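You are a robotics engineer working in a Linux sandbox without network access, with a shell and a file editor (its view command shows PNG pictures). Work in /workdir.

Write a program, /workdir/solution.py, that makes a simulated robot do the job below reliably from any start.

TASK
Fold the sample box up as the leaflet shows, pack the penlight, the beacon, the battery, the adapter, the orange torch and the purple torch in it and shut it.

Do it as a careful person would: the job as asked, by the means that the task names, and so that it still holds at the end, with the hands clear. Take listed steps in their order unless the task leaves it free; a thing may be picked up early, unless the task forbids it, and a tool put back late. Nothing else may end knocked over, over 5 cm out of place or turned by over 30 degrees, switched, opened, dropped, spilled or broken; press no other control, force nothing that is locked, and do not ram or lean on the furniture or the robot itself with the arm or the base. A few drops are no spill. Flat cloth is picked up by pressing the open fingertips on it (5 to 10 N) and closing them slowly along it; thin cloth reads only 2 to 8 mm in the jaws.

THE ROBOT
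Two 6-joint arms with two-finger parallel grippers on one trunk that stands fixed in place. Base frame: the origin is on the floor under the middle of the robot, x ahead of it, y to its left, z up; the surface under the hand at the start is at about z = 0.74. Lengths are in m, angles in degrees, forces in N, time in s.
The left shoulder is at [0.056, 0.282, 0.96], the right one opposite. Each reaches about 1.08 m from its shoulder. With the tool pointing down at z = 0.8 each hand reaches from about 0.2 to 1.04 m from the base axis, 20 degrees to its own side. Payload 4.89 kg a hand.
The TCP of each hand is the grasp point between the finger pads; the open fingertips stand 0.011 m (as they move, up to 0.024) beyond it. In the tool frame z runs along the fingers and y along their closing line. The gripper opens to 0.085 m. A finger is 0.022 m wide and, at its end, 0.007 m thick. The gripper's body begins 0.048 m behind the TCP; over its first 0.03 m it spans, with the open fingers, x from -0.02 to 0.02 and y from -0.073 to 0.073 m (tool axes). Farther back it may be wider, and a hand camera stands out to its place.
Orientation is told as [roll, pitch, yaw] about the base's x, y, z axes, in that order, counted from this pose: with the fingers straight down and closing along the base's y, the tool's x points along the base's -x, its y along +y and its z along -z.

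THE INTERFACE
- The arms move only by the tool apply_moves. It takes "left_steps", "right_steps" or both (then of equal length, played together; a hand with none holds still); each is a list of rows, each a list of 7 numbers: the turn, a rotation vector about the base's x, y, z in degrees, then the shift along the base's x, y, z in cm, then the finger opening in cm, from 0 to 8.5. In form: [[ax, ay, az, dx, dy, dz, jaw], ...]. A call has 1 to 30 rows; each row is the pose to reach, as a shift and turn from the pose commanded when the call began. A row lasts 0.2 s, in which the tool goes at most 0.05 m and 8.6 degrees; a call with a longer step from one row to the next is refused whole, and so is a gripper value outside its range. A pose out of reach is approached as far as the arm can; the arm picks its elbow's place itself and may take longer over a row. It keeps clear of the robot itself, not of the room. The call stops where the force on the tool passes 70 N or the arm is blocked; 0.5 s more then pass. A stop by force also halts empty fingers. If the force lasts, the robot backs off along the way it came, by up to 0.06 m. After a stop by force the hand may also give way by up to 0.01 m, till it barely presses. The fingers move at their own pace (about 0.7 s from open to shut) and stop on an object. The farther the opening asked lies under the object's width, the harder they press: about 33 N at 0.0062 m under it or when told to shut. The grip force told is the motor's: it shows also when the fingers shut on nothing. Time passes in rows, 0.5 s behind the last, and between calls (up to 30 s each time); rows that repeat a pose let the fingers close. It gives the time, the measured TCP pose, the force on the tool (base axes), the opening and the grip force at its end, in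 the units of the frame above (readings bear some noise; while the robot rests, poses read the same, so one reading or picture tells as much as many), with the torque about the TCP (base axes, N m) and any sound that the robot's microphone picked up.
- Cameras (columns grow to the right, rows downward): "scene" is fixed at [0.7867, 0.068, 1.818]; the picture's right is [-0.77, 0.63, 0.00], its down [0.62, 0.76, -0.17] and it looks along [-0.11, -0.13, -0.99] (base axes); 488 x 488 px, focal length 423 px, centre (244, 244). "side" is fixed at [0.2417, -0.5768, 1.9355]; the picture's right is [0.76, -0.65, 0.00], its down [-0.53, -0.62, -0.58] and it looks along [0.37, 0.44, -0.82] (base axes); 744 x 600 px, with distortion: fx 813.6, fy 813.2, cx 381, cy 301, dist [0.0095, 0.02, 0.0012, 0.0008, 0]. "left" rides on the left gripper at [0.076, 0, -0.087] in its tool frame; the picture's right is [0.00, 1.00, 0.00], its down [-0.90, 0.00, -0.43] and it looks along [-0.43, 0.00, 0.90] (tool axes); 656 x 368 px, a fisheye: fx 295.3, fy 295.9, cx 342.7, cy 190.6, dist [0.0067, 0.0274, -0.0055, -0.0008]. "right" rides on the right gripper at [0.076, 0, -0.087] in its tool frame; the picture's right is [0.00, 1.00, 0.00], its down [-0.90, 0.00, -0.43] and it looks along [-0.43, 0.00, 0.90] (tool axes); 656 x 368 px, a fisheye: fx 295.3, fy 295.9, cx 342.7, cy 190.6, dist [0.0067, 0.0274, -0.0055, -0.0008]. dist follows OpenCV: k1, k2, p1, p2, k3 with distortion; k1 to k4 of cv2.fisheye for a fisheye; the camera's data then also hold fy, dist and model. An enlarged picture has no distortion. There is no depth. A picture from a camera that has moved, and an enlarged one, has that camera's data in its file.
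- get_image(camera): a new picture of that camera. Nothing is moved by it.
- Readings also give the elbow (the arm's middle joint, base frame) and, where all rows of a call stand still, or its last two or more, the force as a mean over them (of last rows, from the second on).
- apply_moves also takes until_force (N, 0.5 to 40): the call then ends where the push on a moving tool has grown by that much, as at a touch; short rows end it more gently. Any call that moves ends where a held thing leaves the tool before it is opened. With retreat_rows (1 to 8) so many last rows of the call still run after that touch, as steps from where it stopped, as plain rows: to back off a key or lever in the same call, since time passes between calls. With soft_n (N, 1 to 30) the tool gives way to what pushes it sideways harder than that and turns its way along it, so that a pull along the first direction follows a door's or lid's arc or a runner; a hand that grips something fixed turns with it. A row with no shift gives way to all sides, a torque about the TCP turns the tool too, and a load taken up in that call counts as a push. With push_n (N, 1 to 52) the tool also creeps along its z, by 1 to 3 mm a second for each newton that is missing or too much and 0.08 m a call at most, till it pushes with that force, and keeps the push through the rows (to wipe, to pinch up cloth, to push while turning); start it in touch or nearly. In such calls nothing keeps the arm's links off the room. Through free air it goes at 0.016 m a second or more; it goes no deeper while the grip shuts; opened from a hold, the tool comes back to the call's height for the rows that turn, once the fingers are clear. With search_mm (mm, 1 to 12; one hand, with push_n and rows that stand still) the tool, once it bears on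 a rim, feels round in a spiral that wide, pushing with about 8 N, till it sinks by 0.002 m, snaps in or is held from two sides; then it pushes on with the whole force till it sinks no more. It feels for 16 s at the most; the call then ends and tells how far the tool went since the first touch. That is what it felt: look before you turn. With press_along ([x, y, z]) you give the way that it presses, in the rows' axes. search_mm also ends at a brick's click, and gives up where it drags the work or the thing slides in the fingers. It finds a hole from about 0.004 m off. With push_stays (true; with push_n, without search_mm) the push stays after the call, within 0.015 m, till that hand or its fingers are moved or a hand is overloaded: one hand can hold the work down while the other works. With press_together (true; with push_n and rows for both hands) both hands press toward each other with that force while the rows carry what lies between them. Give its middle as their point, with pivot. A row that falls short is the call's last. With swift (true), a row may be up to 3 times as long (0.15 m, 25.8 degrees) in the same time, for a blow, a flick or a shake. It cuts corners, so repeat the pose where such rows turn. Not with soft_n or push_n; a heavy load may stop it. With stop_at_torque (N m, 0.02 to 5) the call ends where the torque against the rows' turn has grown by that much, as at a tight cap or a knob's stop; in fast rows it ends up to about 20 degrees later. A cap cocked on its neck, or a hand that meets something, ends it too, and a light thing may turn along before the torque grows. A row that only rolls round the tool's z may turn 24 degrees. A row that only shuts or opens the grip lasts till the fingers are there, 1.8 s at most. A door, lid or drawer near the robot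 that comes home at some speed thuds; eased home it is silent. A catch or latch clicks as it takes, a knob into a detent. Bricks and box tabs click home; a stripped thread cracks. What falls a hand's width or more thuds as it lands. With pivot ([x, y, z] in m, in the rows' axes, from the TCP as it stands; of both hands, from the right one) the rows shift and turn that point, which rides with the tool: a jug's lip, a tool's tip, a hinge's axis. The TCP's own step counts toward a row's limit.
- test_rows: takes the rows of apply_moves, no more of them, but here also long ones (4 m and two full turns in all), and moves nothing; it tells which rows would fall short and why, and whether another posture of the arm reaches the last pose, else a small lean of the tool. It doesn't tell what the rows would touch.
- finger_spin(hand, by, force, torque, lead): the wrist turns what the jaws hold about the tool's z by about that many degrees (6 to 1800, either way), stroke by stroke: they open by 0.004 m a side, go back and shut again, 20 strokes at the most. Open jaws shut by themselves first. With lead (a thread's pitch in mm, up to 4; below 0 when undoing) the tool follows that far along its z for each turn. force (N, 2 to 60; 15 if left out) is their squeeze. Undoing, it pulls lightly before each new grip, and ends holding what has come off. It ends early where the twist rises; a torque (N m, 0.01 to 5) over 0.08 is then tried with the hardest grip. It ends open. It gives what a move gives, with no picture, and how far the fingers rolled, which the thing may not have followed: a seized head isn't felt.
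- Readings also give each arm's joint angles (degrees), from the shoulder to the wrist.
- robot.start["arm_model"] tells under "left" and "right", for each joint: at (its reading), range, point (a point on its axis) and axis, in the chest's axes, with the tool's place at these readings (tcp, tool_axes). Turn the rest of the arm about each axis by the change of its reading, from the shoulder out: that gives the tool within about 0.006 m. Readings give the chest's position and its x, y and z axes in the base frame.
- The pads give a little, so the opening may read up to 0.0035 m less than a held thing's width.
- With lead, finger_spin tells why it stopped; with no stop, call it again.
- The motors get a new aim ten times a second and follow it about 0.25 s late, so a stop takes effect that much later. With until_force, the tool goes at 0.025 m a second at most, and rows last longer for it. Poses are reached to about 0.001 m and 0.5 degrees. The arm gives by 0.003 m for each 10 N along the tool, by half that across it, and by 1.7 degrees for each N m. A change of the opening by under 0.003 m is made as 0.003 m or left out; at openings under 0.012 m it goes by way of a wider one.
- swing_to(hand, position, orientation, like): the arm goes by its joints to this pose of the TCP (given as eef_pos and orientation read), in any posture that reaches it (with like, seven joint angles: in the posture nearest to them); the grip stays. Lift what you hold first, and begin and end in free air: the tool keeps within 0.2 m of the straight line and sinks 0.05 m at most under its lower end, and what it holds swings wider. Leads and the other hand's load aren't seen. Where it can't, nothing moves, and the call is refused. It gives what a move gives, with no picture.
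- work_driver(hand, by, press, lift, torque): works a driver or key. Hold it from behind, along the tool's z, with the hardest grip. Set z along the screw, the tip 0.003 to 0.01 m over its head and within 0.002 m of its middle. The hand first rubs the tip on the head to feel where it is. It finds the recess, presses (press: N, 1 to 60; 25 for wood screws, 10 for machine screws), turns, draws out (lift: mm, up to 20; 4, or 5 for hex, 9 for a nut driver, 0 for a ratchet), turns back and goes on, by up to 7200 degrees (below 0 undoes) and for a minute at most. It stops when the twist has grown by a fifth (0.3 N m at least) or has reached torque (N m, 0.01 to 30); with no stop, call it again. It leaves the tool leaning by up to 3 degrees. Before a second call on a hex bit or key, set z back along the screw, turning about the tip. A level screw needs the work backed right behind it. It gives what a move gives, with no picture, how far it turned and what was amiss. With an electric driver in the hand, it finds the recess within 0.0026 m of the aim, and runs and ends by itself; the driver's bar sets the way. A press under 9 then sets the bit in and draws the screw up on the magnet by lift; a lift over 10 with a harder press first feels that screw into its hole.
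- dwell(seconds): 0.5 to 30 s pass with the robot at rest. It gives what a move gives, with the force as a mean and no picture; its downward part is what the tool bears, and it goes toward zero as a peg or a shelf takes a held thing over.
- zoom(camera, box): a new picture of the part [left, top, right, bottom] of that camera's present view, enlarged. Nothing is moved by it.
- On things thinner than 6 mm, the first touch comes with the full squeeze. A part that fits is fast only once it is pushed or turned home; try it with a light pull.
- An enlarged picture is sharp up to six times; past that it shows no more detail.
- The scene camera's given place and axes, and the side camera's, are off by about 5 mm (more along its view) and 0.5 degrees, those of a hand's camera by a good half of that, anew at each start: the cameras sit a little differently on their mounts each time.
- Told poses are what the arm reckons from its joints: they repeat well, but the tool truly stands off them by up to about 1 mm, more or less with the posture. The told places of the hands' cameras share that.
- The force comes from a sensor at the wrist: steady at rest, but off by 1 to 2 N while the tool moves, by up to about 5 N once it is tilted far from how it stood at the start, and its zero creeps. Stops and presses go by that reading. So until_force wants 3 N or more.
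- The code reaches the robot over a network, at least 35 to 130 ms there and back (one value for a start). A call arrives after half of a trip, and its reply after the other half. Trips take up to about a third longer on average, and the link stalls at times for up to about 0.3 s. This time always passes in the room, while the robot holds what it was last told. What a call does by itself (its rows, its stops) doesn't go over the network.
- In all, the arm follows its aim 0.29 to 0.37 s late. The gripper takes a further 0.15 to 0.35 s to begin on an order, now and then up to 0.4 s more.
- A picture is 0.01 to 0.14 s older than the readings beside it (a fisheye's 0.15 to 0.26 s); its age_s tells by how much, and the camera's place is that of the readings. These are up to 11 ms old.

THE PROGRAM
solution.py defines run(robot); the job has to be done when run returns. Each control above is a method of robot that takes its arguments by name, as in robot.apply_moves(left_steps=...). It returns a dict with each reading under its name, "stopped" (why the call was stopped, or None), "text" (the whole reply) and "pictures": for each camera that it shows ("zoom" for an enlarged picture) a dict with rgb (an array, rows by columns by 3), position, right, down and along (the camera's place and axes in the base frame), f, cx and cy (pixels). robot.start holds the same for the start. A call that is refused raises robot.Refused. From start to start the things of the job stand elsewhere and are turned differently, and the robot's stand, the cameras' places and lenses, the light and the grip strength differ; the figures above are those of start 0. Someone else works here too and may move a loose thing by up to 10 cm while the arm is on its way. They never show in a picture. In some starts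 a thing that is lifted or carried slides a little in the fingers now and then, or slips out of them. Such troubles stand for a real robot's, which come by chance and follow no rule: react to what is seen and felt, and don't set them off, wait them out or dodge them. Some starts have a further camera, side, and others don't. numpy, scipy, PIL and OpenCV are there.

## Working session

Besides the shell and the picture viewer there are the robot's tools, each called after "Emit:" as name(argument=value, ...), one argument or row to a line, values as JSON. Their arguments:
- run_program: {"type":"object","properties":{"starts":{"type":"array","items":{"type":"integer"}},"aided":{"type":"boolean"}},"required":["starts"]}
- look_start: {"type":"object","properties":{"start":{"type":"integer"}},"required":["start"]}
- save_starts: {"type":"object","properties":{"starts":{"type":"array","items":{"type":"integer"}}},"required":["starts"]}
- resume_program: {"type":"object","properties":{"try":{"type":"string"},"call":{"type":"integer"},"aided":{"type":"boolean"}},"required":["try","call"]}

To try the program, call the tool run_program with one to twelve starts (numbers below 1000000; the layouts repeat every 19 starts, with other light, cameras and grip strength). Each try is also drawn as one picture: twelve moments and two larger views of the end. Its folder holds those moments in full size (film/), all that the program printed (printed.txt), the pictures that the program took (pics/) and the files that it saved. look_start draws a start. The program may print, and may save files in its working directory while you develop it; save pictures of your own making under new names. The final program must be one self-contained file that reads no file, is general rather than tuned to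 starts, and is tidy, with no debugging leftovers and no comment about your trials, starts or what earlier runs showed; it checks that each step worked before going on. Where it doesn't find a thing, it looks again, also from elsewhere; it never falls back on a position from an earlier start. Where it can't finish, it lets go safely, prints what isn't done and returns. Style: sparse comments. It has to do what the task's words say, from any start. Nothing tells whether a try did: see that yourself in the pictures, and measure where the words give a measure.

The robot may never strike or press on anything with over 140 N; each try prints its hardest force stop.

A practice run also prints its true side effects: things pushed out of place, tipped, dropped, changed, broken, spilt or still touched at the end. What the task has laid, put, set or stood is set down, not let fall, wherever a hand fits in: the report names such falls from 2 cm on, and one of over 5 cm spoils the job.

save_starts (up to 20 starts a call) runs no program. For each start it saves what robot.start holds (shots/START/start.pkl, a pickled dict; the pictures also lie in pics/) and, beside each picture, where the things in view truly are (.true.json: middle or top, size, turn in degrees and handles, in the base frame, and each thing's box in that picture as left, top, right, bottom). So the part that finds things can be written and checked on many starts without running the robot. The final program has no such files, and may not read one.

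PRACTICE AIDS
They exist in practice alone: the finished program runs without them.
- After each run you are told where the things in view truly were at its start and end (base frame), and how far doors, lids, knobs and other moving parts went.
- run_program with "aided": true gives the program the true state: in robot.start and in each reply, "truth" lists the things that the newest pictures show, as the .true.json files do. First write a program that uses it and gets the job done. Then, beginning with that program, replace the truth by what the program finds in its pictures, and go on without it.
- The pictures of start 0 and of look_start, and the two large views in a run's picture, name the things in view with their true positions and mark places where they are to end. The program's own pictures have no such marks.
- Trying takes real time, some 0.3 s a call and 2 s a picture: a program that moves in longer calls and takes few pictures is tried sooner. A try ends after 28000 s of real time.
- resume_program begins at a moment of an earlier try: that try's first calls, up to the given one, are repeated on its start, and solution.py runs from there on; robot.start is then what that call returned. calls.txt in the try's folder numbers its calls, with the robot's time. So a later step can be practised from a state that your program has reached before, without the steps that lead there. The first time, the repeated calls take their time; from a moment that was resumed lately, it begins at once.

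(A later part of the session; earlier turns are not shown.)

Emit:
resume_program(
  try="028_start1",
  call=190,
  aided=true,
)

```text
start 1: the program ran to its end; ended at 474 s after 24 calls; force stops 0; side effects: sample box lid is still touched; picture: runs/030_start1/film.png
truly, at the start (base frame, m): sample box middle [0.62, -0.182, 0.741], turned -5.0 degrees; penlight middle [0.651, 0.302, 0.749], turned -40.0 degrees; sample box inside top [0.62, -0.18, 0.743], turned -5.0 degrees; beacon middle [0.884, 0.322, 0.753], turned 3.0 degrees; battery middle [0.758, 0.243, 0.748], turned -129.0 degrees; adapter middle [0.814, -0.505, 0.751], turned -67.0 degrees; torch middle [0.543, -0.462, 0.751], turned -17.0 degrees; torch middle [0.645, -0.481, 0.751], turned -20.0 degrees; sample box lid flap middle [0.648, 0.151, 0.741], turned to 0.0 degrees (shut 90.0, open 0.0); sample box left lid wing middle [0.539, 0.056, 0.741], turned to 0.0 degrees (shut 90.0, open 0.0); sample box lid middle [0.639, 0.044, 0.741], turned to 0.0 degrees (shut 90.0, open 0.0); sample box inner wall middle [0.606, -0.353, 0.741], turned to 0.0 degrees (shut 90.0, open 0.0); sample box wall top middle [0.608, -0.326, 0.741], turned to -0.0 degrees (shut 90.0, open 0.0); sample box right lid wing middle [0.74, 0.039, 0.741], turned to 0.0 degrees (shut 90.0, open 0.0); sample box front wall middle [0.61, -0.298, 0.741], turned to -0.0 degrees (shut 90.0, open 0.0); sample box right front ear middle [0.721, -0.308, 0.741], turned to -0.0 degrees (shut 90.0, open 0.0)
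truly, at the end (base frame, m): sample box middle [0.628, -0.185, 0.741], turned -6.0 degrees; sample box inside top [0.628, -0.184, 0.743], turned -6.0 degrees; beacon middle [0.884, 0.322, 0.753], turned 3.0 degrees; battery middle [0.758, 0.243, 0.748], turned -129.0 degrees; adapter middle [0.814, -0.505, 0.751], turned -67.0 degrees; torch middle [0.543, -0.462, 0.751], turned -17.0 degrees; torch middle [0.645, -0.481, 0.751], turned -20.0 degrees; sample box lid middle [0.631, -0.155, 0.843], turned to 61.0 degrees (shut 90.0, open 0.0); sample box lid flap middle [0.623, -0.233, 0.877], turned to 100.0 degrees (shut 90.0, open 0.0); sample box wall top middle [0.619, -0.273, 0.791], turned to 88.3 degrees (shut 90.0, open 0.0); sample box front wall middle [0.619, -0.277, 0.766], turned to 89.4 degrees (shut 90.0, open 0.0); sample box inner wall middle [0.62, -0.27, 0.767], turned to 90.9 degrees (shut 90.0, open 0.0); sample box right lid wing middle [0.709, -0.177, 0.829], turned to 96.0 degrees (shut 90.0, open 0.0); sample box left lid wing middle [0.549, -0.162, 0.829], turned to 91.9 degrees (shut 90.0, open 0.0); sample box left side middle [0.542, -0.177, 0.766], turned to 90.2 degrees (shut 90.0, open 0.0); sample box right side middle [0.714, -0.194, 0.766], turned to 90.0 degrees (shut 90.0, open 0.0)
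truly, parts that move: sample box lid flap turns from 90 (shut) to 0 (open) degrees: 0 at the start, 0 to 100 on the way, 100 at the end; sample box left lid wing turns from 90 (shut) to 0 (open) degrees: 0 at the start, 0 to 91.9 on the way, 91.9 at the end; sample box lid turns from 90 (shut) to 0 (open) degrees: 0 at the start, 0 to 91.8 on the way, 61 at the end; sample box inner wall turns from 90 (shut) to 0 (open) degrees: 0 at the start, 0 to 90.9 on the way, 90.9 at the end; sample box wall top turns from 90 (shut) to 0 (open) degrees: -0 at the start, -0 to 88.3 on the way, 88.3 at the end; sample box right lid wing turns from 90 (shut) to 0 (open) degrees: 0 at the start, 0 to 96.1 on the way, 96 at the end; sample box front wall turns from 90 (shut) to 0 (open) degrees: -0 at the start, -0 to 89.9 on the way, 89.4 at the end; sample box right front ear turns from 90 (shut) to 0 (open) degrees: -0 at the start, -0 to -0 on the way, -0 at the end
[6] hold tip=[  0.  -91.1  51.4] f=[-4.2  0.6 20.7] j=0 backW=45 Lwing=92 lid=0 lid flap=84 Rwing=96 
[7] 100 tip=[ -0.3  75.2 198.1] f=[-0.5  0.  -1. ] j=0 backW=91 Lwing=92 lid=8 lid flap=84 Rwing=96 
[8] (115, -0.185) tip=[ -0.3  43.3 172.4] f=[-0.1  0.1  0.1] j=0 backW=91 Lwing=92 lid=24 lid flap=84 Rwing=96 
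[9] (125, -0.185) tip=[ -0.2  29.1 152.7] f=[-0.4  0.2 -0.4] j=0 backW=91 Lwing=92 lid=34 lid flap=84 Rwing=96 
[10] (132, -0.185) tip=[ -0.2  21.8 137.8] f=[-0.3  0.1  0.3] j=0 backW=91 Lwing=92 lid=41 lid flap=84 Rwing=96 
[12] (140, -0.185) tip=[ -0.4  17.2 120.4] f=[-0.3 -0.   0.4] j=0 backW=91 Lwing=92 lid=49 lid flap=84 Rwing=96 
[13] (150, -0.185) tip=[-0.4 15.5 99.9] f=[-0.6 -0.6  0.4] j=0 backW=91 Lwing=92 lid=59 lid flap=84 Rwing=96 
[14] (160, -0.185) tip=[-0.1  8.1 84.3] f=[0.8 0.2 1.2] j=0 backW=91 Lwing=92 lid=69 lid flap=89 Rwing=96 
[16] (166, -0.185) tip=[ 0.3  4.3 74.8] f=[-0.6 -0.1  0.5] j=0 backW=91 Lwing=92 lid=75 lid flap=100 Rwing=96 
[17] (171, -0.185) tip=[ 0.   3.4 67.6] f=[ 0.1 -0.3  1.7] j=0 backW=91 Lwing=92 lid=80 lid flap=100 Rwing=96 
[20] press tip=[ 0.7  1.8 51.8] f=[1.3 1.2 8.4] j=0 backW=91 Lwing=92 lid=92 lid flap=100 Rwing=96 
[22] press tip=[ 0.7  1.7 51.8] f=[1.1 1.  8.6] j=0 backW=91 Lwing=92 lid=92 lid flap=100 Rwing=96 
[23] off tip=[  0.6   1.3 132.3] f=[-0.2 -0.8 -0.9] j=0 Lwing=92 lid=61 lid flap=100 Rwing=96 
[24] off tip=[  0.6   1.3 132.3] f=[-0.2 -0.8 -0.9] j=0 Lwing=92 lid=61 lid flap=100 Rwing=96
```

```bash
cd /workdir; ls; ls dev; ls runs | tail -5
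```

```text
__pycache__
dev
pics
runs
shots
solution.py
start0
tmp
e1.py
e10.py
e11.py
e2.py
e3.py
e4.py
e5.py
e6.py
e7.py
e8.py
e9.py
lib.py
m.py
mk.sh
prim.py
026_start1
027_start1
028_start1
029_start1
030_start1
```

```bash
cd /workdir/dev; cat lib.py prim.py
```

```text
import numpy as np, cv2, json
from scipy.spatial.transform import Rotation as Rot
np.set_printoptions(precision=1, suppress=True, linewidth=200)
R0 = np.diag([-1., 1., -1.])
def rx(a): return Rot.from_euler('x', a, degrees=True).as_matrix()
def ry(a): return Rot.from_euler('y', a, degrees=True).as_matrix()
def rz(a): return Rot.from_euler('z', a, degrees=True).as_matrix()
def V(*a): return np.array(a, float)
HANDS = ('left', 'right')

class Count:
    def __init__(s, r, o): s._r = r; s._o = o
    def __getattr__(s, n):
        f = getattr(s._r, n)
        if n in ('start', 'Refused'): return f
        def g(**k):
            s._o.calls += 1
            return f(**k)
        return g

class Bot:
    def __init__(s, robot):
        s.calls = 0; s.r = Count(robot, s); s.last = robot.start; s.cmd = {}; s.jaw = {}; s.n = 0; s.T = {}
        for h in HANDS:
            s.sync(h); s.jaw[h] = min(8.5, s.last[h + '_opening'] * 100)
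            if s.jaw[h] < 0.15: s.jaw[h] = 0
        s.note(robot.start)
    def note(s, r):
        s.fresh = set()
        for t in r.get('truth') or []:
            n = t['name'].replace('sample box ', ''); s.T[n] = t; s.fresh.add(n)
    def pose(s, h):
        return np.array(s.last[h + '_eef_pos']), Rot.from_euler('xyz', s.last[h + '_orientation'], degrees=True).as_matrix() @ R0
    def force(s, h): return np.array(s.last[h + '_contact_force'])
    def sync(s, h): s.cmd[h] = s.pose(h)
    def angles(s):
        return ' '.join(f"{n}={s.T[n]['now']:.0f}" for n in sorted(s.fresh) if 'now' in s.T[n]) + (f" box={s.T['sample box']['centre']} {s.T['sample box']['yaw']} t{s.T['sample box']['tilt']}" if 'sample box' in s.fresh else '')
    def send(s, rows, **kw):
        a = {}
        for h, ps in rows.items():
            p0, Q0 = s.cmd[h]
            a[h + '_steps'] = [[*map(float, Rot.from_matrix(Q @ Q0.T).as_rotvec(degrees=True)), *map(float, (p - p0) * 100), float(j)] for p, Q, j in ps]
        s.last = s.r.apply_moves(**a, **kw); s.note(s.last)
        for l in s.last['text'].split('\n'):
            if any(w in l for w in ('sound', 'click', 'short', 'heard')): print('   ', l[:200])
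        for h, ps in rows.items():
            s.cmd[h] = ps[-1][:2]; s.jaw[h] = ps[-1][2]
            if s.last['stopped'] or 'push_n' in kw or 'soft_n' in kw: s.sync(h)
        if s.last['stopped'] and 'as was asked' not in s.last['stopped'] and 'held thing' not in s.last['stopped']: print('  STOP', s.last['stopped'][11:200])
        return s.last
    def rows(s, h, way, step, turn):
        p0, Q0 = s.cmd[h]; j0 = s.jaw[h]; out = []
        for w in way:
            p = p0 if w[0] is None else np.array(w[0]); Q = Q0 if w[1] is None else w[1]; j = j0 if len(w) < 3 or w[2] is None else w[2]
            rv = Rot.from_matrix(Q @ Q0.T).as_rotvec()
            n = max(1, int(np.ceil(max(np.linalg.norm(p - p0) / step, np.degrees(np.linalg.norm(rv)) / turn) - 1e-6)))
            out += [(p0 + (p - p0) * k / n, Rot.from_rotvec(rv * k / n).as_matrix() @ Q0, j) for k in range(1, n + 1)]
            p0, Q0, j0 = p, Q, j
        return out
    def go(s, step=0.04, turn=8, hold=0, left=None, right=None, **kw):
        rows = {h: s.rows(h, w, step, turn) for h, w in (('left', left), ('right', right)) if w}
        n = max(map(len, rows.values())) + hold
        for h in rows: rows[h] += [rows[h][-1]] * (n - len(rows[h]))
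        for i in range(0, n, 30):
            r = s.send({h: rows[h][i:i + 30] for h in rows}, **kw)
            if r['stopped']: break
        if r['stopped'] and 'held thing' in r['stopped'] and not kw:
            return s.go(step, turn, hold, *[w and [rows[h][-1]] for h, w in (('left', left), ('right', right))])
        return r
    def save(s, name, pic):
        cv2.imwrite(name + '.png', pic['rgb'][:, :, ::-1])
        json.dump({k: (v.tolist() if hasattr(v, 'tolist') else v) for k, v in pic.items() if k != 'rgb'}, open(name + '.json', 'w'))
    def snap(s, tag, cam='side', at=None, rad=0.2):
        if at is None:
            r = s.r.get_image(camera=cam); pic = r['pictures'][cam]
        else:
            c = s.cams[cam]; q = np.array(at) - c['position']; z = q @ c['along']
            u = c['cx'] + c['f'] * (q @ c['right']) / z; v = c['cy'] + c['f'] * (q @ c['down']) / z; w = c['f'] * rad / z
            H, W = c['rgb'].shape[:2]; k = W / H
            r = s.r.zoom(camera=cam, box=[int(max(0, u - w * k)), int(max(0, v - w)), int(min(W, u + w * k)), int(min(H, v + w))]); pic = r['pictures']['zoom']
        s.note(r); s.n += 1; s.save(f's{s.n:02d}_{tag}', pic)
        return pic
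    def getcams(s):
        s.cams = dict(s.r.start.get('pictures') or {})
        for c in ('side', 'scene'):
            if c not in s.cams:
                r = s.r.get_image(camera=c); s.cams[c] = r['pictures'][c]; s.note(r)

class Frame:
    def __init__(s, c, yaw):
        s.c = V(c[0], c[1], 0.74); s.R = rz(yaw); s.yaw = yaw
    def p(s, *a): return s.c + s.R @ V(*a)
    def inv(s, p): return s.R.T @ (np.array(p) - s.c)
def tipoff(jaw): return 0.011 + 0.013 * np.sqrt(max(0, 1 - (jaw / 8.5) ** 2))

TIP = 0.0232
def unit(v): return v / np.linalg.norm(v)
def cs(a): return np.cos(np.radians(a)), np.sin(np.radians(a))
UP = V(0, 0, 1)
class Box:
    def __init__(s, c, yaw):
        ey = rz(yaw) @ V(0, 1, 0); ex = rz(yaw) @ V(1, 0, 0)
        s.m = 1 if ey[1] > 0 else -1
        s.M = np.array([ex * s.m, ey, UP]).T; s.c = V(c[0], c[1], 0.74)
        s.A, s.B = ('right', 'left') if s.m > 0 else ('left', 'right')
    def p(s, v): return s.c + s.M @ np.array(v, float)
    def inv(s, p): return s.M.T @ (np.array(p) - s.c)
    def Q(s, yaw=0, ly=0, lx=0): return s.M @ ry(lx) @ rx(-ly) @ rz(yaw) @ R0 @ np.diag([1, s.m, 1])

class Job(Bot):
    def truth(s):
        s.F = Box(s.T['sample box']['centre'], s.T['sample box']['yaw'])
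    def rep(s, t, h=None):
        x = ''
        if h: x = f"tip={s.F.inv(s.pose(h)[0] + s.pose(h)[1][:, 2] * TIP) * 1e3} f={s.F.M.T @ s.force(h)} j={s.last[h + '_opening'] * 1e3:.0f}"
        a = s.angles().replace('left ', 'L').replace('right ', 'R').replace(' ear', 'E').replace(' wall', 'W').replace('lid wing', 'wing').replace('W top', ' top')
        print(f"[{s.calls}] {t}", x, ' '.join(w for w in a.split(' box=')[0].split() if not any(k in w for k in s.hide)), s.last.get('sound', '') or '')
    hide = ()
    def mv(s, h, way, **kw): return s.go(**{h: way}, **kw)
    def tip(s, v, Q, jaw=0, loc=None):
        return (s.F.p(v) - Q @ (V(0, 0, tipoff(jaw) - 0.0008) if loc is None else loc), Q, jaw)
    def rise(s, h, z=0.12):
        p = s.pose(h)[0]; s.sync(h)
        s.mv(h, [(V(p[0], p[1], max(p[2] + 0.02, 0.74 + z)), None)], step=0.02); s.sync(h)
    def hold(s, h, x, y, force=45, jaw=6.0, lean=28):
        sg = 1 if h == s.F.B else -1
        Q = s.F.Q(-90 * sg, ly=lean * sg)
        s.mv(h, [s.tip((x, y, 0.09), Q, jaw), s.tip((x, y, 0.02), Q, jaw)])
        s.mv(h, [s.tip((x, y, -0.004), Q, jaw)], step=0.005, until_force=4)
        s.mv(h, [(None, None)], hold=4, push_n=force, push_stays=True, press_along=[0, 0, -1])
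    def park(s, h, y=0.25):
        sg = 1 if h == s.F.B else -1
        s.mv(h, [s.tip((0, y * sg, 0.16), s.F.Q(0), s.jaw[h])])
    def peel(s, h, hinge, out, L, end, force=20, yaw=0, first=None):
        F = s.F; hinge = V(*hinge, 0.0015); out = V(*out, 0); Q = F.Q(yaw)
        loc = V(-0.011 * np.sign((F.M @ out) @ Q[:, 0]), 0, TIP)
        at = lambda r, z: (F.p(hinge + out * r + UP * (z - 0.0015)) - Q @ loc, Q, 0)
        s.mv(h, [at(L + 0.003, 0.08), at(L + 0.003, 0.012)])
        s.mv(h, [at(L + 0.003, -0.003)], step=0.002, until_force=3)
        s.mv(h, [(None, None)], hold=5, push_n=force, press_along=list(F.M @ -out))
        def polar():
            p, Qn = s.pose(h); e = F.inv(p + Qn @ loc) - hinge
            return np.hypot(e @ out, e[2]), np.degrees(np.arctan2(e[2], e @ out))
        ray = lambda a: out * cs(a)[0] + UP * cs(a)[1]
        r, a = polar(); r0 = r
        while a < end - 3:
            b = min(end, a + (10 if a < 15 else 25)); p0 = s.cmd[h][0]
            n = int(np.ceil(np.radians(b - a) * r / 0.003))
            s.mv(h, [(p0 + F.M @ (ray(t) - ray(a)) * r, None) for t in np.linspace(a, b, n + 1)[1:]], hold=1, push_n=force, press_along=list(F.M @ -ray((a + b) / 2)))
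            r, a = polar()
            if r < r0 * 0.8: print('SLIP'); return False
        return True
    def side(s, sx):
        F = s.F; A = F.A
        s.peel(A, (sx * 0.0865, -0.03), (sx, 0), 0.049, 110)
        p = s.pose(A)[0]; s.sync(A); Q = F.Q(0)
        s.mv(A, [s.tip((sx * 0.062, -0.03, 0.0355), Q)], step=0.003, hold=1); s.rep('over', A)
        s.mv(A, [s.tip((sx * 0.075, -0.03, 0.05), Q), s.tip((sx * 0.085, -0.03, 0.075), Q)], step=0.006); s.sync(A); s.rep('free', A)
    def ear(s, h, sx, sy, end=150, side=72):
        F = s.F; Q = F.Q(0)
        up = V(sx * cs(side)[0], 0, cs(side)[1]); inn = V(-sx * cs(side)[1], 0, cs(side)[0]); fw = V(0, sy, 0)
        def at(a, gap=0.0):
            d = fw * cs(a)[0] + inn * cs(a)[1]; n = fw * cs(a)[1] - inn * cs(a)[0]
            e = V(sx * 0.0865, sy * 0.088, 0.0015) + up * 0.024 + d * 0.038
            n2 = unit(V(n[0], n[1], 0))
            return s.tip(e + n2 * (0.0015 + gap + 0.011 * abs(n2[0]) + 0.008 * abs(n2[1])), Q)
        p0 = at(0, 0.016)
        s.mv(h, [(p0[0] + UP * 0.07, Q, 0), p0])
        s.mv(h, [at(a) for a in np.linspace(0, end, 16)], step=0.01, hold=1); s.rep('ear', h)
        s.mv(h, [at(a) for a in np.linspace(end, 65, 8)], step=0.015)
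        s.mv(h, [(s.cmd[h][0] + UP * 0.06, None)]); s.rep('free', h)
    def chain(s, al, be, d):
        ray = lambda a: V(0, -cs(a)[0], cs(a)[1])
        a = al + be
        return V(0, -0.0916, 0.0015) + 0.049 * ray(al) + 0.007 * ray(al + min(be, 90)) + d * ray(a) + 0.0015 * V(0, -cs(a)[1], -cs(a)[0])
    def front_up(s):
        F = s.F; A = F.A
        s.hold(F.B, 0, 0.04, force=35, jaw=4, lean=25)
        s.peel(A, (0, -0.0916), (0, -1), 0.101, 50, force=8, yaw=90)
        p = s.pose(A)[0]; s.sync(A); Q = F.Q(90)
        s.mv(A, [(p + F.M @ V(0, -0.03, 0.01), None)], step=0.006); s.sync(A); s.rep('free', A)
        s.mv(A, [s.tip((0, -0.21, 0.06), Q), s.tip((0, -0.21, 0.008), Q)])
        s.snap('a', 'side', F.p((0, -0.1, 0.04)), 0.12)
        for y, z in ((-0.19, 0.018), (-0.17, 0.045), (-0.145, 0.065), (-0.12, 0.075), (-0.10, 0.08), (-0.085, 0.08)):
            s.mv(A, [s.tip((0, y - 0.011, z), Q)], step=0.006); s.rep('raise', A)
        s.snap('b', 'side', F.p((0, -0.1, 0.04)), 0.12)
        s.mv(A, [s.tip((0, -0.13, 0.075), Q), s.tip((0, -0.17, 0.07), Q)], step=0.01); s.rep('free', A)
    def roll(s):
        F = s.F; A = F.A; jaw = 4.0
        def at(y, z, lean, jaw=jaw):
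            Q = F.Q(0, ly=-lean)
            return (F.p((0, y, z)) - Q @ V(0, s.F.m * jaw / 200, tipoff(jaw) - 0.0008), Q, jaw)
        s.mv(A, [at(-0.17, 0.07, 15)])
        for y, z, lean in ((-0.13, 0.072, 15), (-0.10, 0.078, 15), (-0.08, 0.078, 15), (-0.068, 0.07, 15), (-0.06, 0.06, 10), (-0.056, 0.05, 5), (-0.056, 0.04, 0), (-0.056, 0.03, 0), (-0.056, 0.022, 0)):
            s.mv(A, [at(y, z, lean)], step=0.005); s.rep('roll', A)
            if z in (0.07, 0.04): s.snap('c', 'side', F.p((0, -0.08, 0.04)), 0.12)
        for jw in (3.2, 2.4, 1.6, 1.0, 0.4):
            s.mv(A, [at(-0.0935 + max(jw, 1.0) / 100, 0.02, 0, jw)], hold=3); s.rep('pinch', A)
        s.snap('d', 'side', F.p((0, -0.08, 0.04)), 0.12)
        s.mv(A, [(None, None, 3.0)], hold=3); s.rep('open', A)
        s.mv(A, [(s.cmd[A][0] + UP * 0.07, None)]); s.rep('up', A)
        s.snap('e', 'side', F.p((0, -0.04, 0.04)), 0.14)
    def wait(s, t):
        s.last = s.r.dwell(seconds=t); s.note(s.last)
    def side2(s, sx, y=-0.03, top=138):
        F = s.F; A = F.A; Q = F.Q(0)
        def at(a, r=0.040):
            c, n = cs(a); e = V(r * c + 0.0015 * n, 0, r * n - 0.0015 * c)
            if a < 90: e[0] = 0.049 * c + 0.0015 * n; e[2] = 0.033
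            e[2] = min(e[2], 0.033)
            if a >= 90: e[0] = (e[2] + 0.0015 * c) * c / n + 0.0015 * n
            return s.tip((sx * (0.0865 + e[0] + 0.011), y, 0.0015 + e[2]), Q)
        s.peel(A, (sx * 0.0865, y), (sx, 0), 0.049, 58, force=17)
        s.mv(A, [at(a) for a in (65, 72, 80, 90)], step=0.006, hold=1); s.rep('90', A)
        s.sync(A)
        s.mv(A, [at(a) for a in (100, 110, 120, 130, 140, top)], step=0.006, hold=1); s.rep('over', A)
        s.wait(10); s.rep('over', A)
        s.mv(A, [at(a) for a in (140, 130, 120, 105, 90, 75)], step=0.012)
        s.mv(A, [(s.cmd[A][0] + UP * 0.04, None)]); s.sync(A); s.rep('free', A)
    def ear2(s, h, sx, sy, end=135, side=80, wait=8, start=-25):
        F = s.F; Q = F.Q(0)
        up = V(sx * cs(side)[0], 0, cs(side)[1]); inn = V(-sx * cs(side)[1], 0, cs(side)[0]); fw = V(0, sy, 0)
        def at(a, gap=0.0):
            d = fw * cs(a)[0] + inn * cs(a)[1]; n = fw * cs(a)[1] - inn * cs(a)[0]
            e = V(sx * 0.0865, sy * 0.088, 0.0015) + up * 0.02 + d * 0.038
            n2 = unit(V(n[0], n[1], 0))
            return s.tip(e + n2 * (0.0015 + gap + 0.011 * abs(n2[0]) + 0.008 * abs(n2[1])), Q)
        p0 = at(start, 0.012)
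        s.mv(h, [(p0[0] + UP * 0.05, Q, 0), p0])
        s.mv(h, [at(a) for a in np.linspace(start, end, 14)], step=0.012, hold=1); s.rep('ear', h)
        s.wait(wait)
        s.mv(h, [at(a) for a in np.linspace(end, 70, 6)], step=0.015)
        s.mv(h, [(s.cmd[h][0] + UP * 0.05, None)]); s.rep('free', h)
    def fold(s, h, hinge, out, L, top, yaw=0, wait=10, force=17):
        F = s.F; Q = F.Q(yaw); o = V(*out, 0); H = V(*hinge, 0.0015); zc = L * 0.68
        def at(a):
            c, n = cs(a); z = min(zc, L * 0.8 * n - 0.0015 * c) if a > 90 else zc
            r = L * c + 0.0015 * n if a < 90 else (z + 0.0015 * c) * c / n + 0.0015 * n
            return s.tip(H + o * (r + 0.011) + UP * z, Q)
        if not s.peel(h, hinge, out, L, 58, force=force, yaw=yaw): return
        s.mv(h, [at(a) for a in (65, 72, 80, 90)], step=0.006, hold=1); s.rep('90', h)
        s.sync(h)
        s.mv(h, [at(a) for a in list(range(100, top, 10)) + [top]], step=0.006, hold=1)
        if wait: s.wait(wait)
        s.rep('over', h)
        s.mv(h, [at(a) for a in range(top - 10, min(75, int(top * 0.5)), -15)], step=0.012)
        s.mv(h, [(s.cmd[h][0] + UP * 0.04, None)]); s.sync(h); s.rep('free', h)
    def clamp(s):
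        F = s.F; A = F.A; Q = F.Q(0)
        s.mv(A, [s.tip((0, -0.088, 0.10), Q, 3.0), s.tip((0, -0.088, 0.02), Q, 3.0)])
        s.mv(A, [(None, None, 0)], hold=4); s.rep('clamp', A)
    def lift(s, top=60, flap=95):
        F = s.F; B = F.B
        def at(a, jaw):
            c, n = cs(a); t = V(0, c, n); up = V(0, -n, c); lean = a * 0.75
            e = V(0, 0.0916, 0.0015) + 0.222 * t + 0.014 * V(0, -cs(lean)[1], cs(lean)[0])
            return s.tip(e, F.Q(0, ly=-lean), jaw)
        p = at(0, 4.5)
        s.mv(B, [(p[0] + UP * 0.06, p[1], 4.5), p]); s.mv(B, [at(0, 0)], hold=4); s.rep('grip', B)
        s.mv(B, [at(a, 0) for a in range(5, top + 1, 5)], step=0.02, hold=1); s.rep('lift', B)
        s.mv(B, [at(a, 0) for a in range(top - 5, top // 2 - 1, -5)], step=0.02, hold=1); s.rep('down', B)
        s.mv(B, [(None, None, 5.0)], hold=4); p, Q = s.cmd[B]
        s.mv(B, [(p - Q[:, 2] * 0.05, Q)]); s.rep('free', B)
    def lidpose(s, th, d=0.148, lean=None):
        F = s.F
        if lean is None: lean = np.interp(th, (100, 160), (35, 0))
        ax = V(0, cs(lean)[1], cs(lean)[0]); e = V(0, cs(lean)[0], -cs(lean)[1])
        ray = lambda a: V(0, *cs(a)); n = V(0, cs(th)[1], -cs(th)[0])
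        H = V(0, 0.0916, 0.0015) + 0.049 * ray(min(th, 90))
        if th < 90 - lean: c = H + 0.173 * ray(th) - (0.173 - d) * ax + 0.0125 * e
        else: c = H + d * ray(th) + n * (0.0015 + 0.011 * abs(e @ n))
        return s.tip(c, F.Q(-90, ly=lean))
```

```bash
cd /workdir/dev; for f in e6 e7 e8 e9 e10 e11; do echo "#### $f"; cat $f.py; done; cat mk.sh m.py
```

```text
#### e6
def run(robot):
    j = Job(robot); j.getcams(); j.truth(); F = j.F; j.hide = ('W', 'lid', 'wing', 'top')
    j.park(F.A, 0.2)
    j.hold(F.B, -0.015, 0.04)
    j.side2(1, top=155)
    j.snap('a', 'side', F.p((0, 0, 0.03)), 0.16)
    j.rise(F.B, 0.05); j.truth()
    j.park(F.A, 0.2)
    j.hold(F.B, 0.015, 0.04)
    j.side2(-1, top=160); j.truth()
    j.snap('a', 'side', F.p((0, 0, 0.03)), 0.16)
    j.ear2(F.A, -1, -1, side=88); j.ear2(F.A, 1, -1, side=88)
    j.park(F.A, 0.2); j.rise(F.B); j.park(F.B, 0.2); j.truth()
    j.hold(F.A, 0, -0.01, force=20, jaw=4, lean=15)
    j.ear2(F.B, -1, 1, side=88); j.ear2(F.B, 1, 1, side=88)
    j.park(F.B, 0.2); j.rise(F.A); j.park(F.A, 0.2); j.rep('end')
    j.snap('b', 'side', F.p((0, 0, 0.03)), 0.16); j.rep('end')
#### e7
def run(robot):
    j = Job(robot); j.getcams(); j.truth(); F = j.F; A = F.A; s = j
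    j.hide = ("back", "lid", "wing")
    s.hold(F.B, 0, 0.05, force=35, jaw=4, lean=25)
    s.peel(A, (0, -0.0916), (0, -1), 0.101, 50, force=8, yaw=90)
    p = s.pose(A)[0]; s.sync(A); Q = F.Q(90)
    s.mv(A, [s.tip((0, -0.207, 0.055), Q), s.tip((0, -0.212, 0.03), Q), s.tip((0, -0.21, 0.006), Q)], step=0.01); s.sync(A); s.rep('free', A)
    s.mv(A, [s.tip((0, y - 0.011, z), Q) for y, z in ((-0.19, 0.014), (-0.17, 0.042), (-0.145, 0.062), (-0.12, 0.072), (-0.10, 0.074), (-0.08, 0.074))], step=0.008); s.rep('raise', A)
    s.sync(A)
    for u, z in ((12, 70), (18, 63), (25, 55), (32, 47), (38, 38), (39, 30), (36, 23), (31, 19), (25, 17), (20, 17), (17, 17)):
        s.mv(A, [s.tip((0, -0.0916 + u / 1e3, z / 1e3), Q)], step=0.004); s.rep('roll', A)
        if z in (55, 30): s.snap('c', 'side', F.p((0, -0.07, 0.04)), 0.12)
        if np.linalg.norm(s.force(A)) > 35: break
    s.mv(A, [s.tip((0, -0.05, max(0.02, z / 1e3 + 0.01)), Q), s.tip((0, -0.03, 0.08), Q)], step=0.006); s.rep('off', A)
    s.snap('d', 'side', F.p((0, -0.07, 0.04)), 0.12)
#### e8
def run(robot):
    j = Job(robot); j.getcams(); j.truth(); F = j.F; A = F.A; s = j
    j.hide = ("back", "lid", "wing", "E", "side"); Q = F.Q(90, ly=9)
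    s.mv(F.B, [(None, None)], hold=4, push_n=45, push_stays=True, press_along=[0, 0, -1])
    s.mv(A, [s.tip((0, -0.055, 0.021), F.Q(90))], step=0.004); s.sync(A)
    s.mv(A, [s.tip((0, -0.049, 0.012), Q), s.tip((0, -0.049, 0.0065), Q)], step=0.004); s.sync(A); s.rep('low', A)
    for u in (31, 25, 20, 17, 15, 13, 11):
        r = s.mv(A, [s.tip((0, -0.0916 + u / 1e3, 0.0065), Q)], step=0.002); s.rep(('roll', u, s.T['sample box']['centre'][1]), A)
        if np.linalg.norm(s.force(A)) > 35: break
    s.mv(A, [s.tip((0, -0.06, 0.01), Q), s.tip((0, -0.06, 0.07), Q)], step=0.01); s.rep('off', A); Q = F.Q(90)
    s.mv(A, [s.tip((0, -0.088, 0.07), Q), s.tip((0, -0.088, 0.06), Q)]); s.sync(A)
    for z in range(53, 42, -3):
        r = s.mv(A, [s.tip((0, -0.088, z / 1e3), Q)], step=0.002, hold=1); s.rep(('press', z), A)
    s.mv(A, [s.tip((0, -0.088, 0.09), Q), s.tip((0, -0.15, 0.12), Q)]); s.rep('off', A)
    s.snap('d', 'side', F.p((0, -0.07, 0.03)), 0.10)
#### e9
def run(robot):
    j = Job(robot); j.getcams(); j.truth(); F = j.F; A, B = F.A, F.B; s = j
    j.hide = ("E", "side", "front", "inner", "top")
    s.rise(B); s.park(B, 0.36)
    s.hold(A, -0.01, 0.185, force=40, jaw=5)
    s.fold(B, (0.082, 0.255), (1, 0), 0.040, 160); s.truth()
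    s.fold(B, (-0.082, 0.255), (-1, 0), 0.040, 160); s.truth()
    s.snap('a', 'side', F.p((0, 0.2, 0.03)), 0.16)
    s.fold(B, (0, 0.3136), (0, 1), 0.040, 168, yaw=-90)
    s.snap('b', 'side', F.p((0, 0.2, 0.03)), 0.16)
#### e10
def run(robot):
    j = Job(robot); j.getcams(); j.truth(); F = j.F; A, B = F.A, F.B; s = j
    j.hide = ("E", "side", "front", "inner", "top")
    s.rise(A); s.truth(); F = s.F
    s.hold(A, 0, -0.03, force=20, jaw=4, lean=25); j.hide = ('side', 'front', 'inner', 'top'); s.park(B, 0.15)
    for sx in (-1, 1): s.ear2(B, sx, 1, end=160, side=90, wait=10, start=70)
    s.park(B, 0.3); s.lift()
    s.snap('a', 'side', F.p((0, 0.1, 0.08)), 0.22)
    p = s.lidpose(20)
    s.mv(B, [(s.cmd[B][0] + F.M @ V(0, 0.08, 0), None, 0), (p[0] + F.M @ V(0, 0.06, 0.08), p[1], 0), (p[0] + F.M @ V(0, 0.03, -0.01), p[1], 0)]); s.rep('behind', B)
    s.mv(B, [s.lidpose(a) for a in range(20, 61, 5)], step=0.02); s.rep('60', B); s.snap('a', 'side', F.p((0, 0.1, 0.08)), 0.22)
    s.mv(B, [s.lidpose(a) for a in range(65, 106, 5)], step=0.02); s.rep('105', B)
    s.snap('b', 'side', F.p((0, 0.05, 0.1)), 0.22)
    s.wait(10)
    s.mv(B, [s.lidpose(a) for a in range(100, 44, -5)], step=0.02); s.rep('back', B)
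    s.snap('c', 'side', F.p((0, 0.05, 0.1)), 0.22); s.rep('back', B)
#### e11
def run(robot):
    j = Job(robot); j.getcams(); j.truth(); F = j.F; A, B = F.A, F.B; s = j
    j.hide = ("side", "front", "inner", "top")
    s.sync(A); p, Q = s.cmd[A]
    s.mv(A, [(p + F.M @ V(0, 0.0, 0.07), Q, None)], step=0.02); s.sync(A)
    L = 18; Q = F.Q(90, ly=-L)
    def corner(y, z): return s.tip((0, y - 0.011 * cs(L)[0], z - 0.011 * cs(L)[1]), Q)
    s.mv(A, [corner(-0.081, 0.09), corner(-0.081, 0.065)])
    s.mv(A, [corner(-0.081, 0.045)], step=0.004, until_force=4)
    s.mv(A, [(None, None)], hold=4, push_n=20, push_stays=True, press_along=[0, 0, -1]); s.rep('hold', A)
    s.mv(B, [s.lidpose(a) for a in range(50, 101, 5)], step=0.02); s.rep('100', B)
    for th in (115, 125, 132, 140, 150, 160, 166, 171):
        s.mv(B, [s.lidpose(th, d=np.interp(th, (100, 150), (0.148, 0.09)), lean=np.interp(th, (100, 160), (35, 15)))], step=0.01); s.rep((th, s.T['sample box']['centre'][1]), B)
        if th in (132, 160, 171): s.snap('c', 'side', F.p((0, 0.0, 0.06)), 0.16)
        if np.linalg.norm(s.force(B)) > 20: return
    s.sync(A); s.mv(A, [corner(-0.09, 0.065), corner(-0.13, 0.09)], step=0.01)
    s.mv(B, [s.lidpose(186, d=0.09, lean=15)], step=0.003, until_force=15); s.rep('press', B)
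    s.wait(10); s.snap('e', 'side', F.p((0, 0.0, 0.06)), 0.16); s.rep('press', B)
    s.rise(B, 0.16); s.rep('off', B); s.snap('f', 'side', F.p((0, 0.0, 0.06)), 0.16); s.rep('off', B)
#!/bin/bash
cat /workdir/dev/lib.py /workdir/dev/prim.py /workdir/dev/$1 > /workdir/solution.py
python3 -m py_compile /workdir/solution.py
import sys, glob, cv2, numpy as np, os
# montage: m.py run cols size [patterns]
run = sorted(glob.glob(f'/workdir/runs/{sys.argv[1]}*'))[-1] if sys.argv[1] != 'last' else max(glob.glob('/workdir/runs/*'), key=os.path.getmtime)
cols = int(sys.argv[2]); W = int(sys.argv[3])
fs = [f for p in (sys.argv[4:] or ['s*.png']) for f in sorted(glob.glob(run + '/' + p)) if f.endswith('png')]
ims = []
for f in fs:
    im = cv2.imread(f); im = cv2.resize(im, (W, int(im.shape[0] * W / im.shape[1])), interpolation=cv2.INTER_AREA if W < im.shape[1] else cv2.INTER_CUBIC)
    cv2.putText(im, os.path.basename(f)[:-4], (4, 16), 0, 0.55, (0, 0, 255), 2); ims.append(im)
rows = []
for i in range(0, len(ims), cols):
    r = ims[i:i + cols]; H = max(x.shape[0] for x in r)
    r = [np.pad(x, ((0, H - x.shape[0]), (0, 0), (0, 0))) for x in r] + [np.zeros((H, W, 3), np.uint8)] * (cols - len(r))
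    rows.append(np.hstack(r))
cv2.imwrite('/workdir/tmp/a.png', np.vstack(rows)); print(run, len(ims))
```

View /workdir/start0/pics/000_side.png

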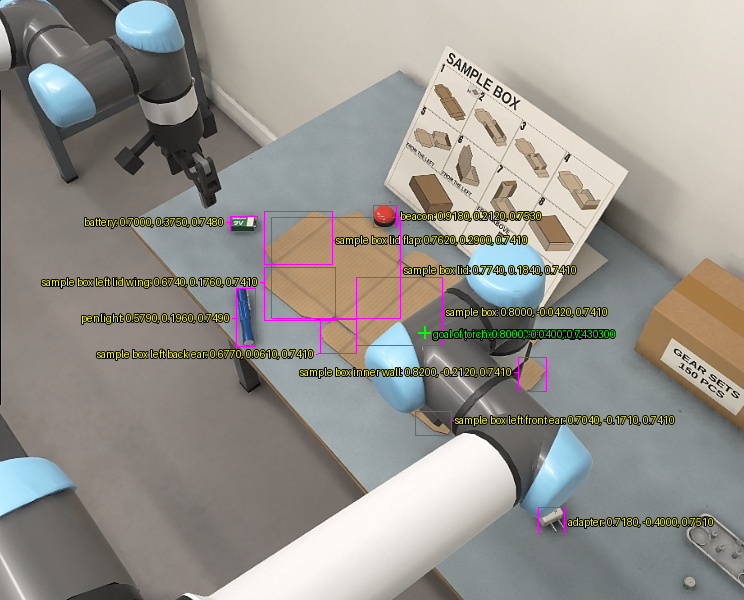

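```bash
cd /workdir; ls tmp runs/030_start1 shots/1 shots/1/pics; cat runs/030_start1/printed.txt | cut -c1-260; python3 dev/m.py 030 3 520
```

```text
runs/030_start1:
calls.txt
film
film.png
pics
printed.txt
s01_c.json
s01_c.png
s02_c.json
s02_c.png
s03_c.json
s03_c.png
s04_e.json
s04_e.png
s05_f.json
s05_f.png
solution.py

shots/1:
pics
start.pkl

shots/1/pics:
000_left.json
000_left.png
000_left.true.json
000_right.json
000_right.png
000_right.true.json
000_scene.json
000_scene.png
000_scene.true.json
000_side.json
000_side.png
000_side.true.json

tmp:
a.png
b.png
c.png
geo.py
rect.py
rect_raw.png
[6] hold tip=[  0.  -91.1  51.4] f=[-4.2  0.6 20.7] j=0 backW=45 Lwing=92 lid=0 lid flap=84 Rwing=96 
[7] 100 tip=[ -0.3  75.2 198.1] f=[-0.5  0.  -1. ] j=0 backW=91 Lwing=92 lid=8 lid flap=84 Rwing=96 
[8] (115, -0.185) tip=[ -0.3  43.3 172.4] f=[-0.1  0.1  0.1] j=0 backW=91 Lwing=92 lid=24 lid flap=84 Rwing=96 
[9] (125, -0.185) tip=[ -0.2  29.1 152.7] f=[-0.4  0.2 -0.4] j=0 backW=91 Lwing=92 lid=34 lid flap=84 Rwing=96 
[10] (132, -0.185) tip=[ -0.2  21.8 137.8] f=[-0.3  0.1  0.3] j=0 backW=91 Lwing=92 lid=41 lid flap=84 Rwing=96 
[12] (140, -0.185) tip=[ -0.4  17.2 120.4] f=[-0.3 -0.   0.4] j=0 backW=91 Lwing=92 lid=49 lid flap=84 Rwing=96 
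[13] (150, -0.185) tip=[-0.4 15.5 99.9] f=[-0.6 -0.6  0.4] j=0 backW=91 Lwing=92 lid=59 lid flap=84 Rwing=96 
[14] (160, -0.185) tip=[-0.1  8.1 84.3] f=[0.8 0.2 1.2] j=0 backW=91 Lwing=92 lid=69 lid flap=89 Rwing=96 
[16] (166, -0.185) tip=[ 0.3  4.3 74.8] f=[-0.6 -0.1  0.5] j=0 backW=91 Lwing=92 lid=75 lid flap=100 Rwing=96 
[17] (171, -0.185) tip=[ 0.   3.4 67.6] f=[ 0.1 -0.3  1.7] j=0 backW=91 Lwing=92 lid=80 lid flap=100 Rwing=96 
[20] press tip=[ 0.7  1.8 51.8] f=[1.3 1.2 8.4] j=0 backW=91 Lwing=92 lid=92 lid flap=100 Rwing=96 
[22] press tip=[ 0.7  1.7 51.8] f=[1.1 1.  8.6] j=0 backW=91 Lwing=92 lid=92 lid flap=100 Rwing=96 
[23] off tip=[  0.6   1.3 132.3] f=[-0.2 -0.8 -0.9] j=0 Lwing=92 lid=61 lid flap=100 Rwing=96 
[24] off tip=[  0.6   1.3 132.3] f=[-0.2 -0.8 -0.9] j=0 Lwing=92 lid=61 lid flap=100 Rwing=96 
/workdir/runs/030_start1 5
```

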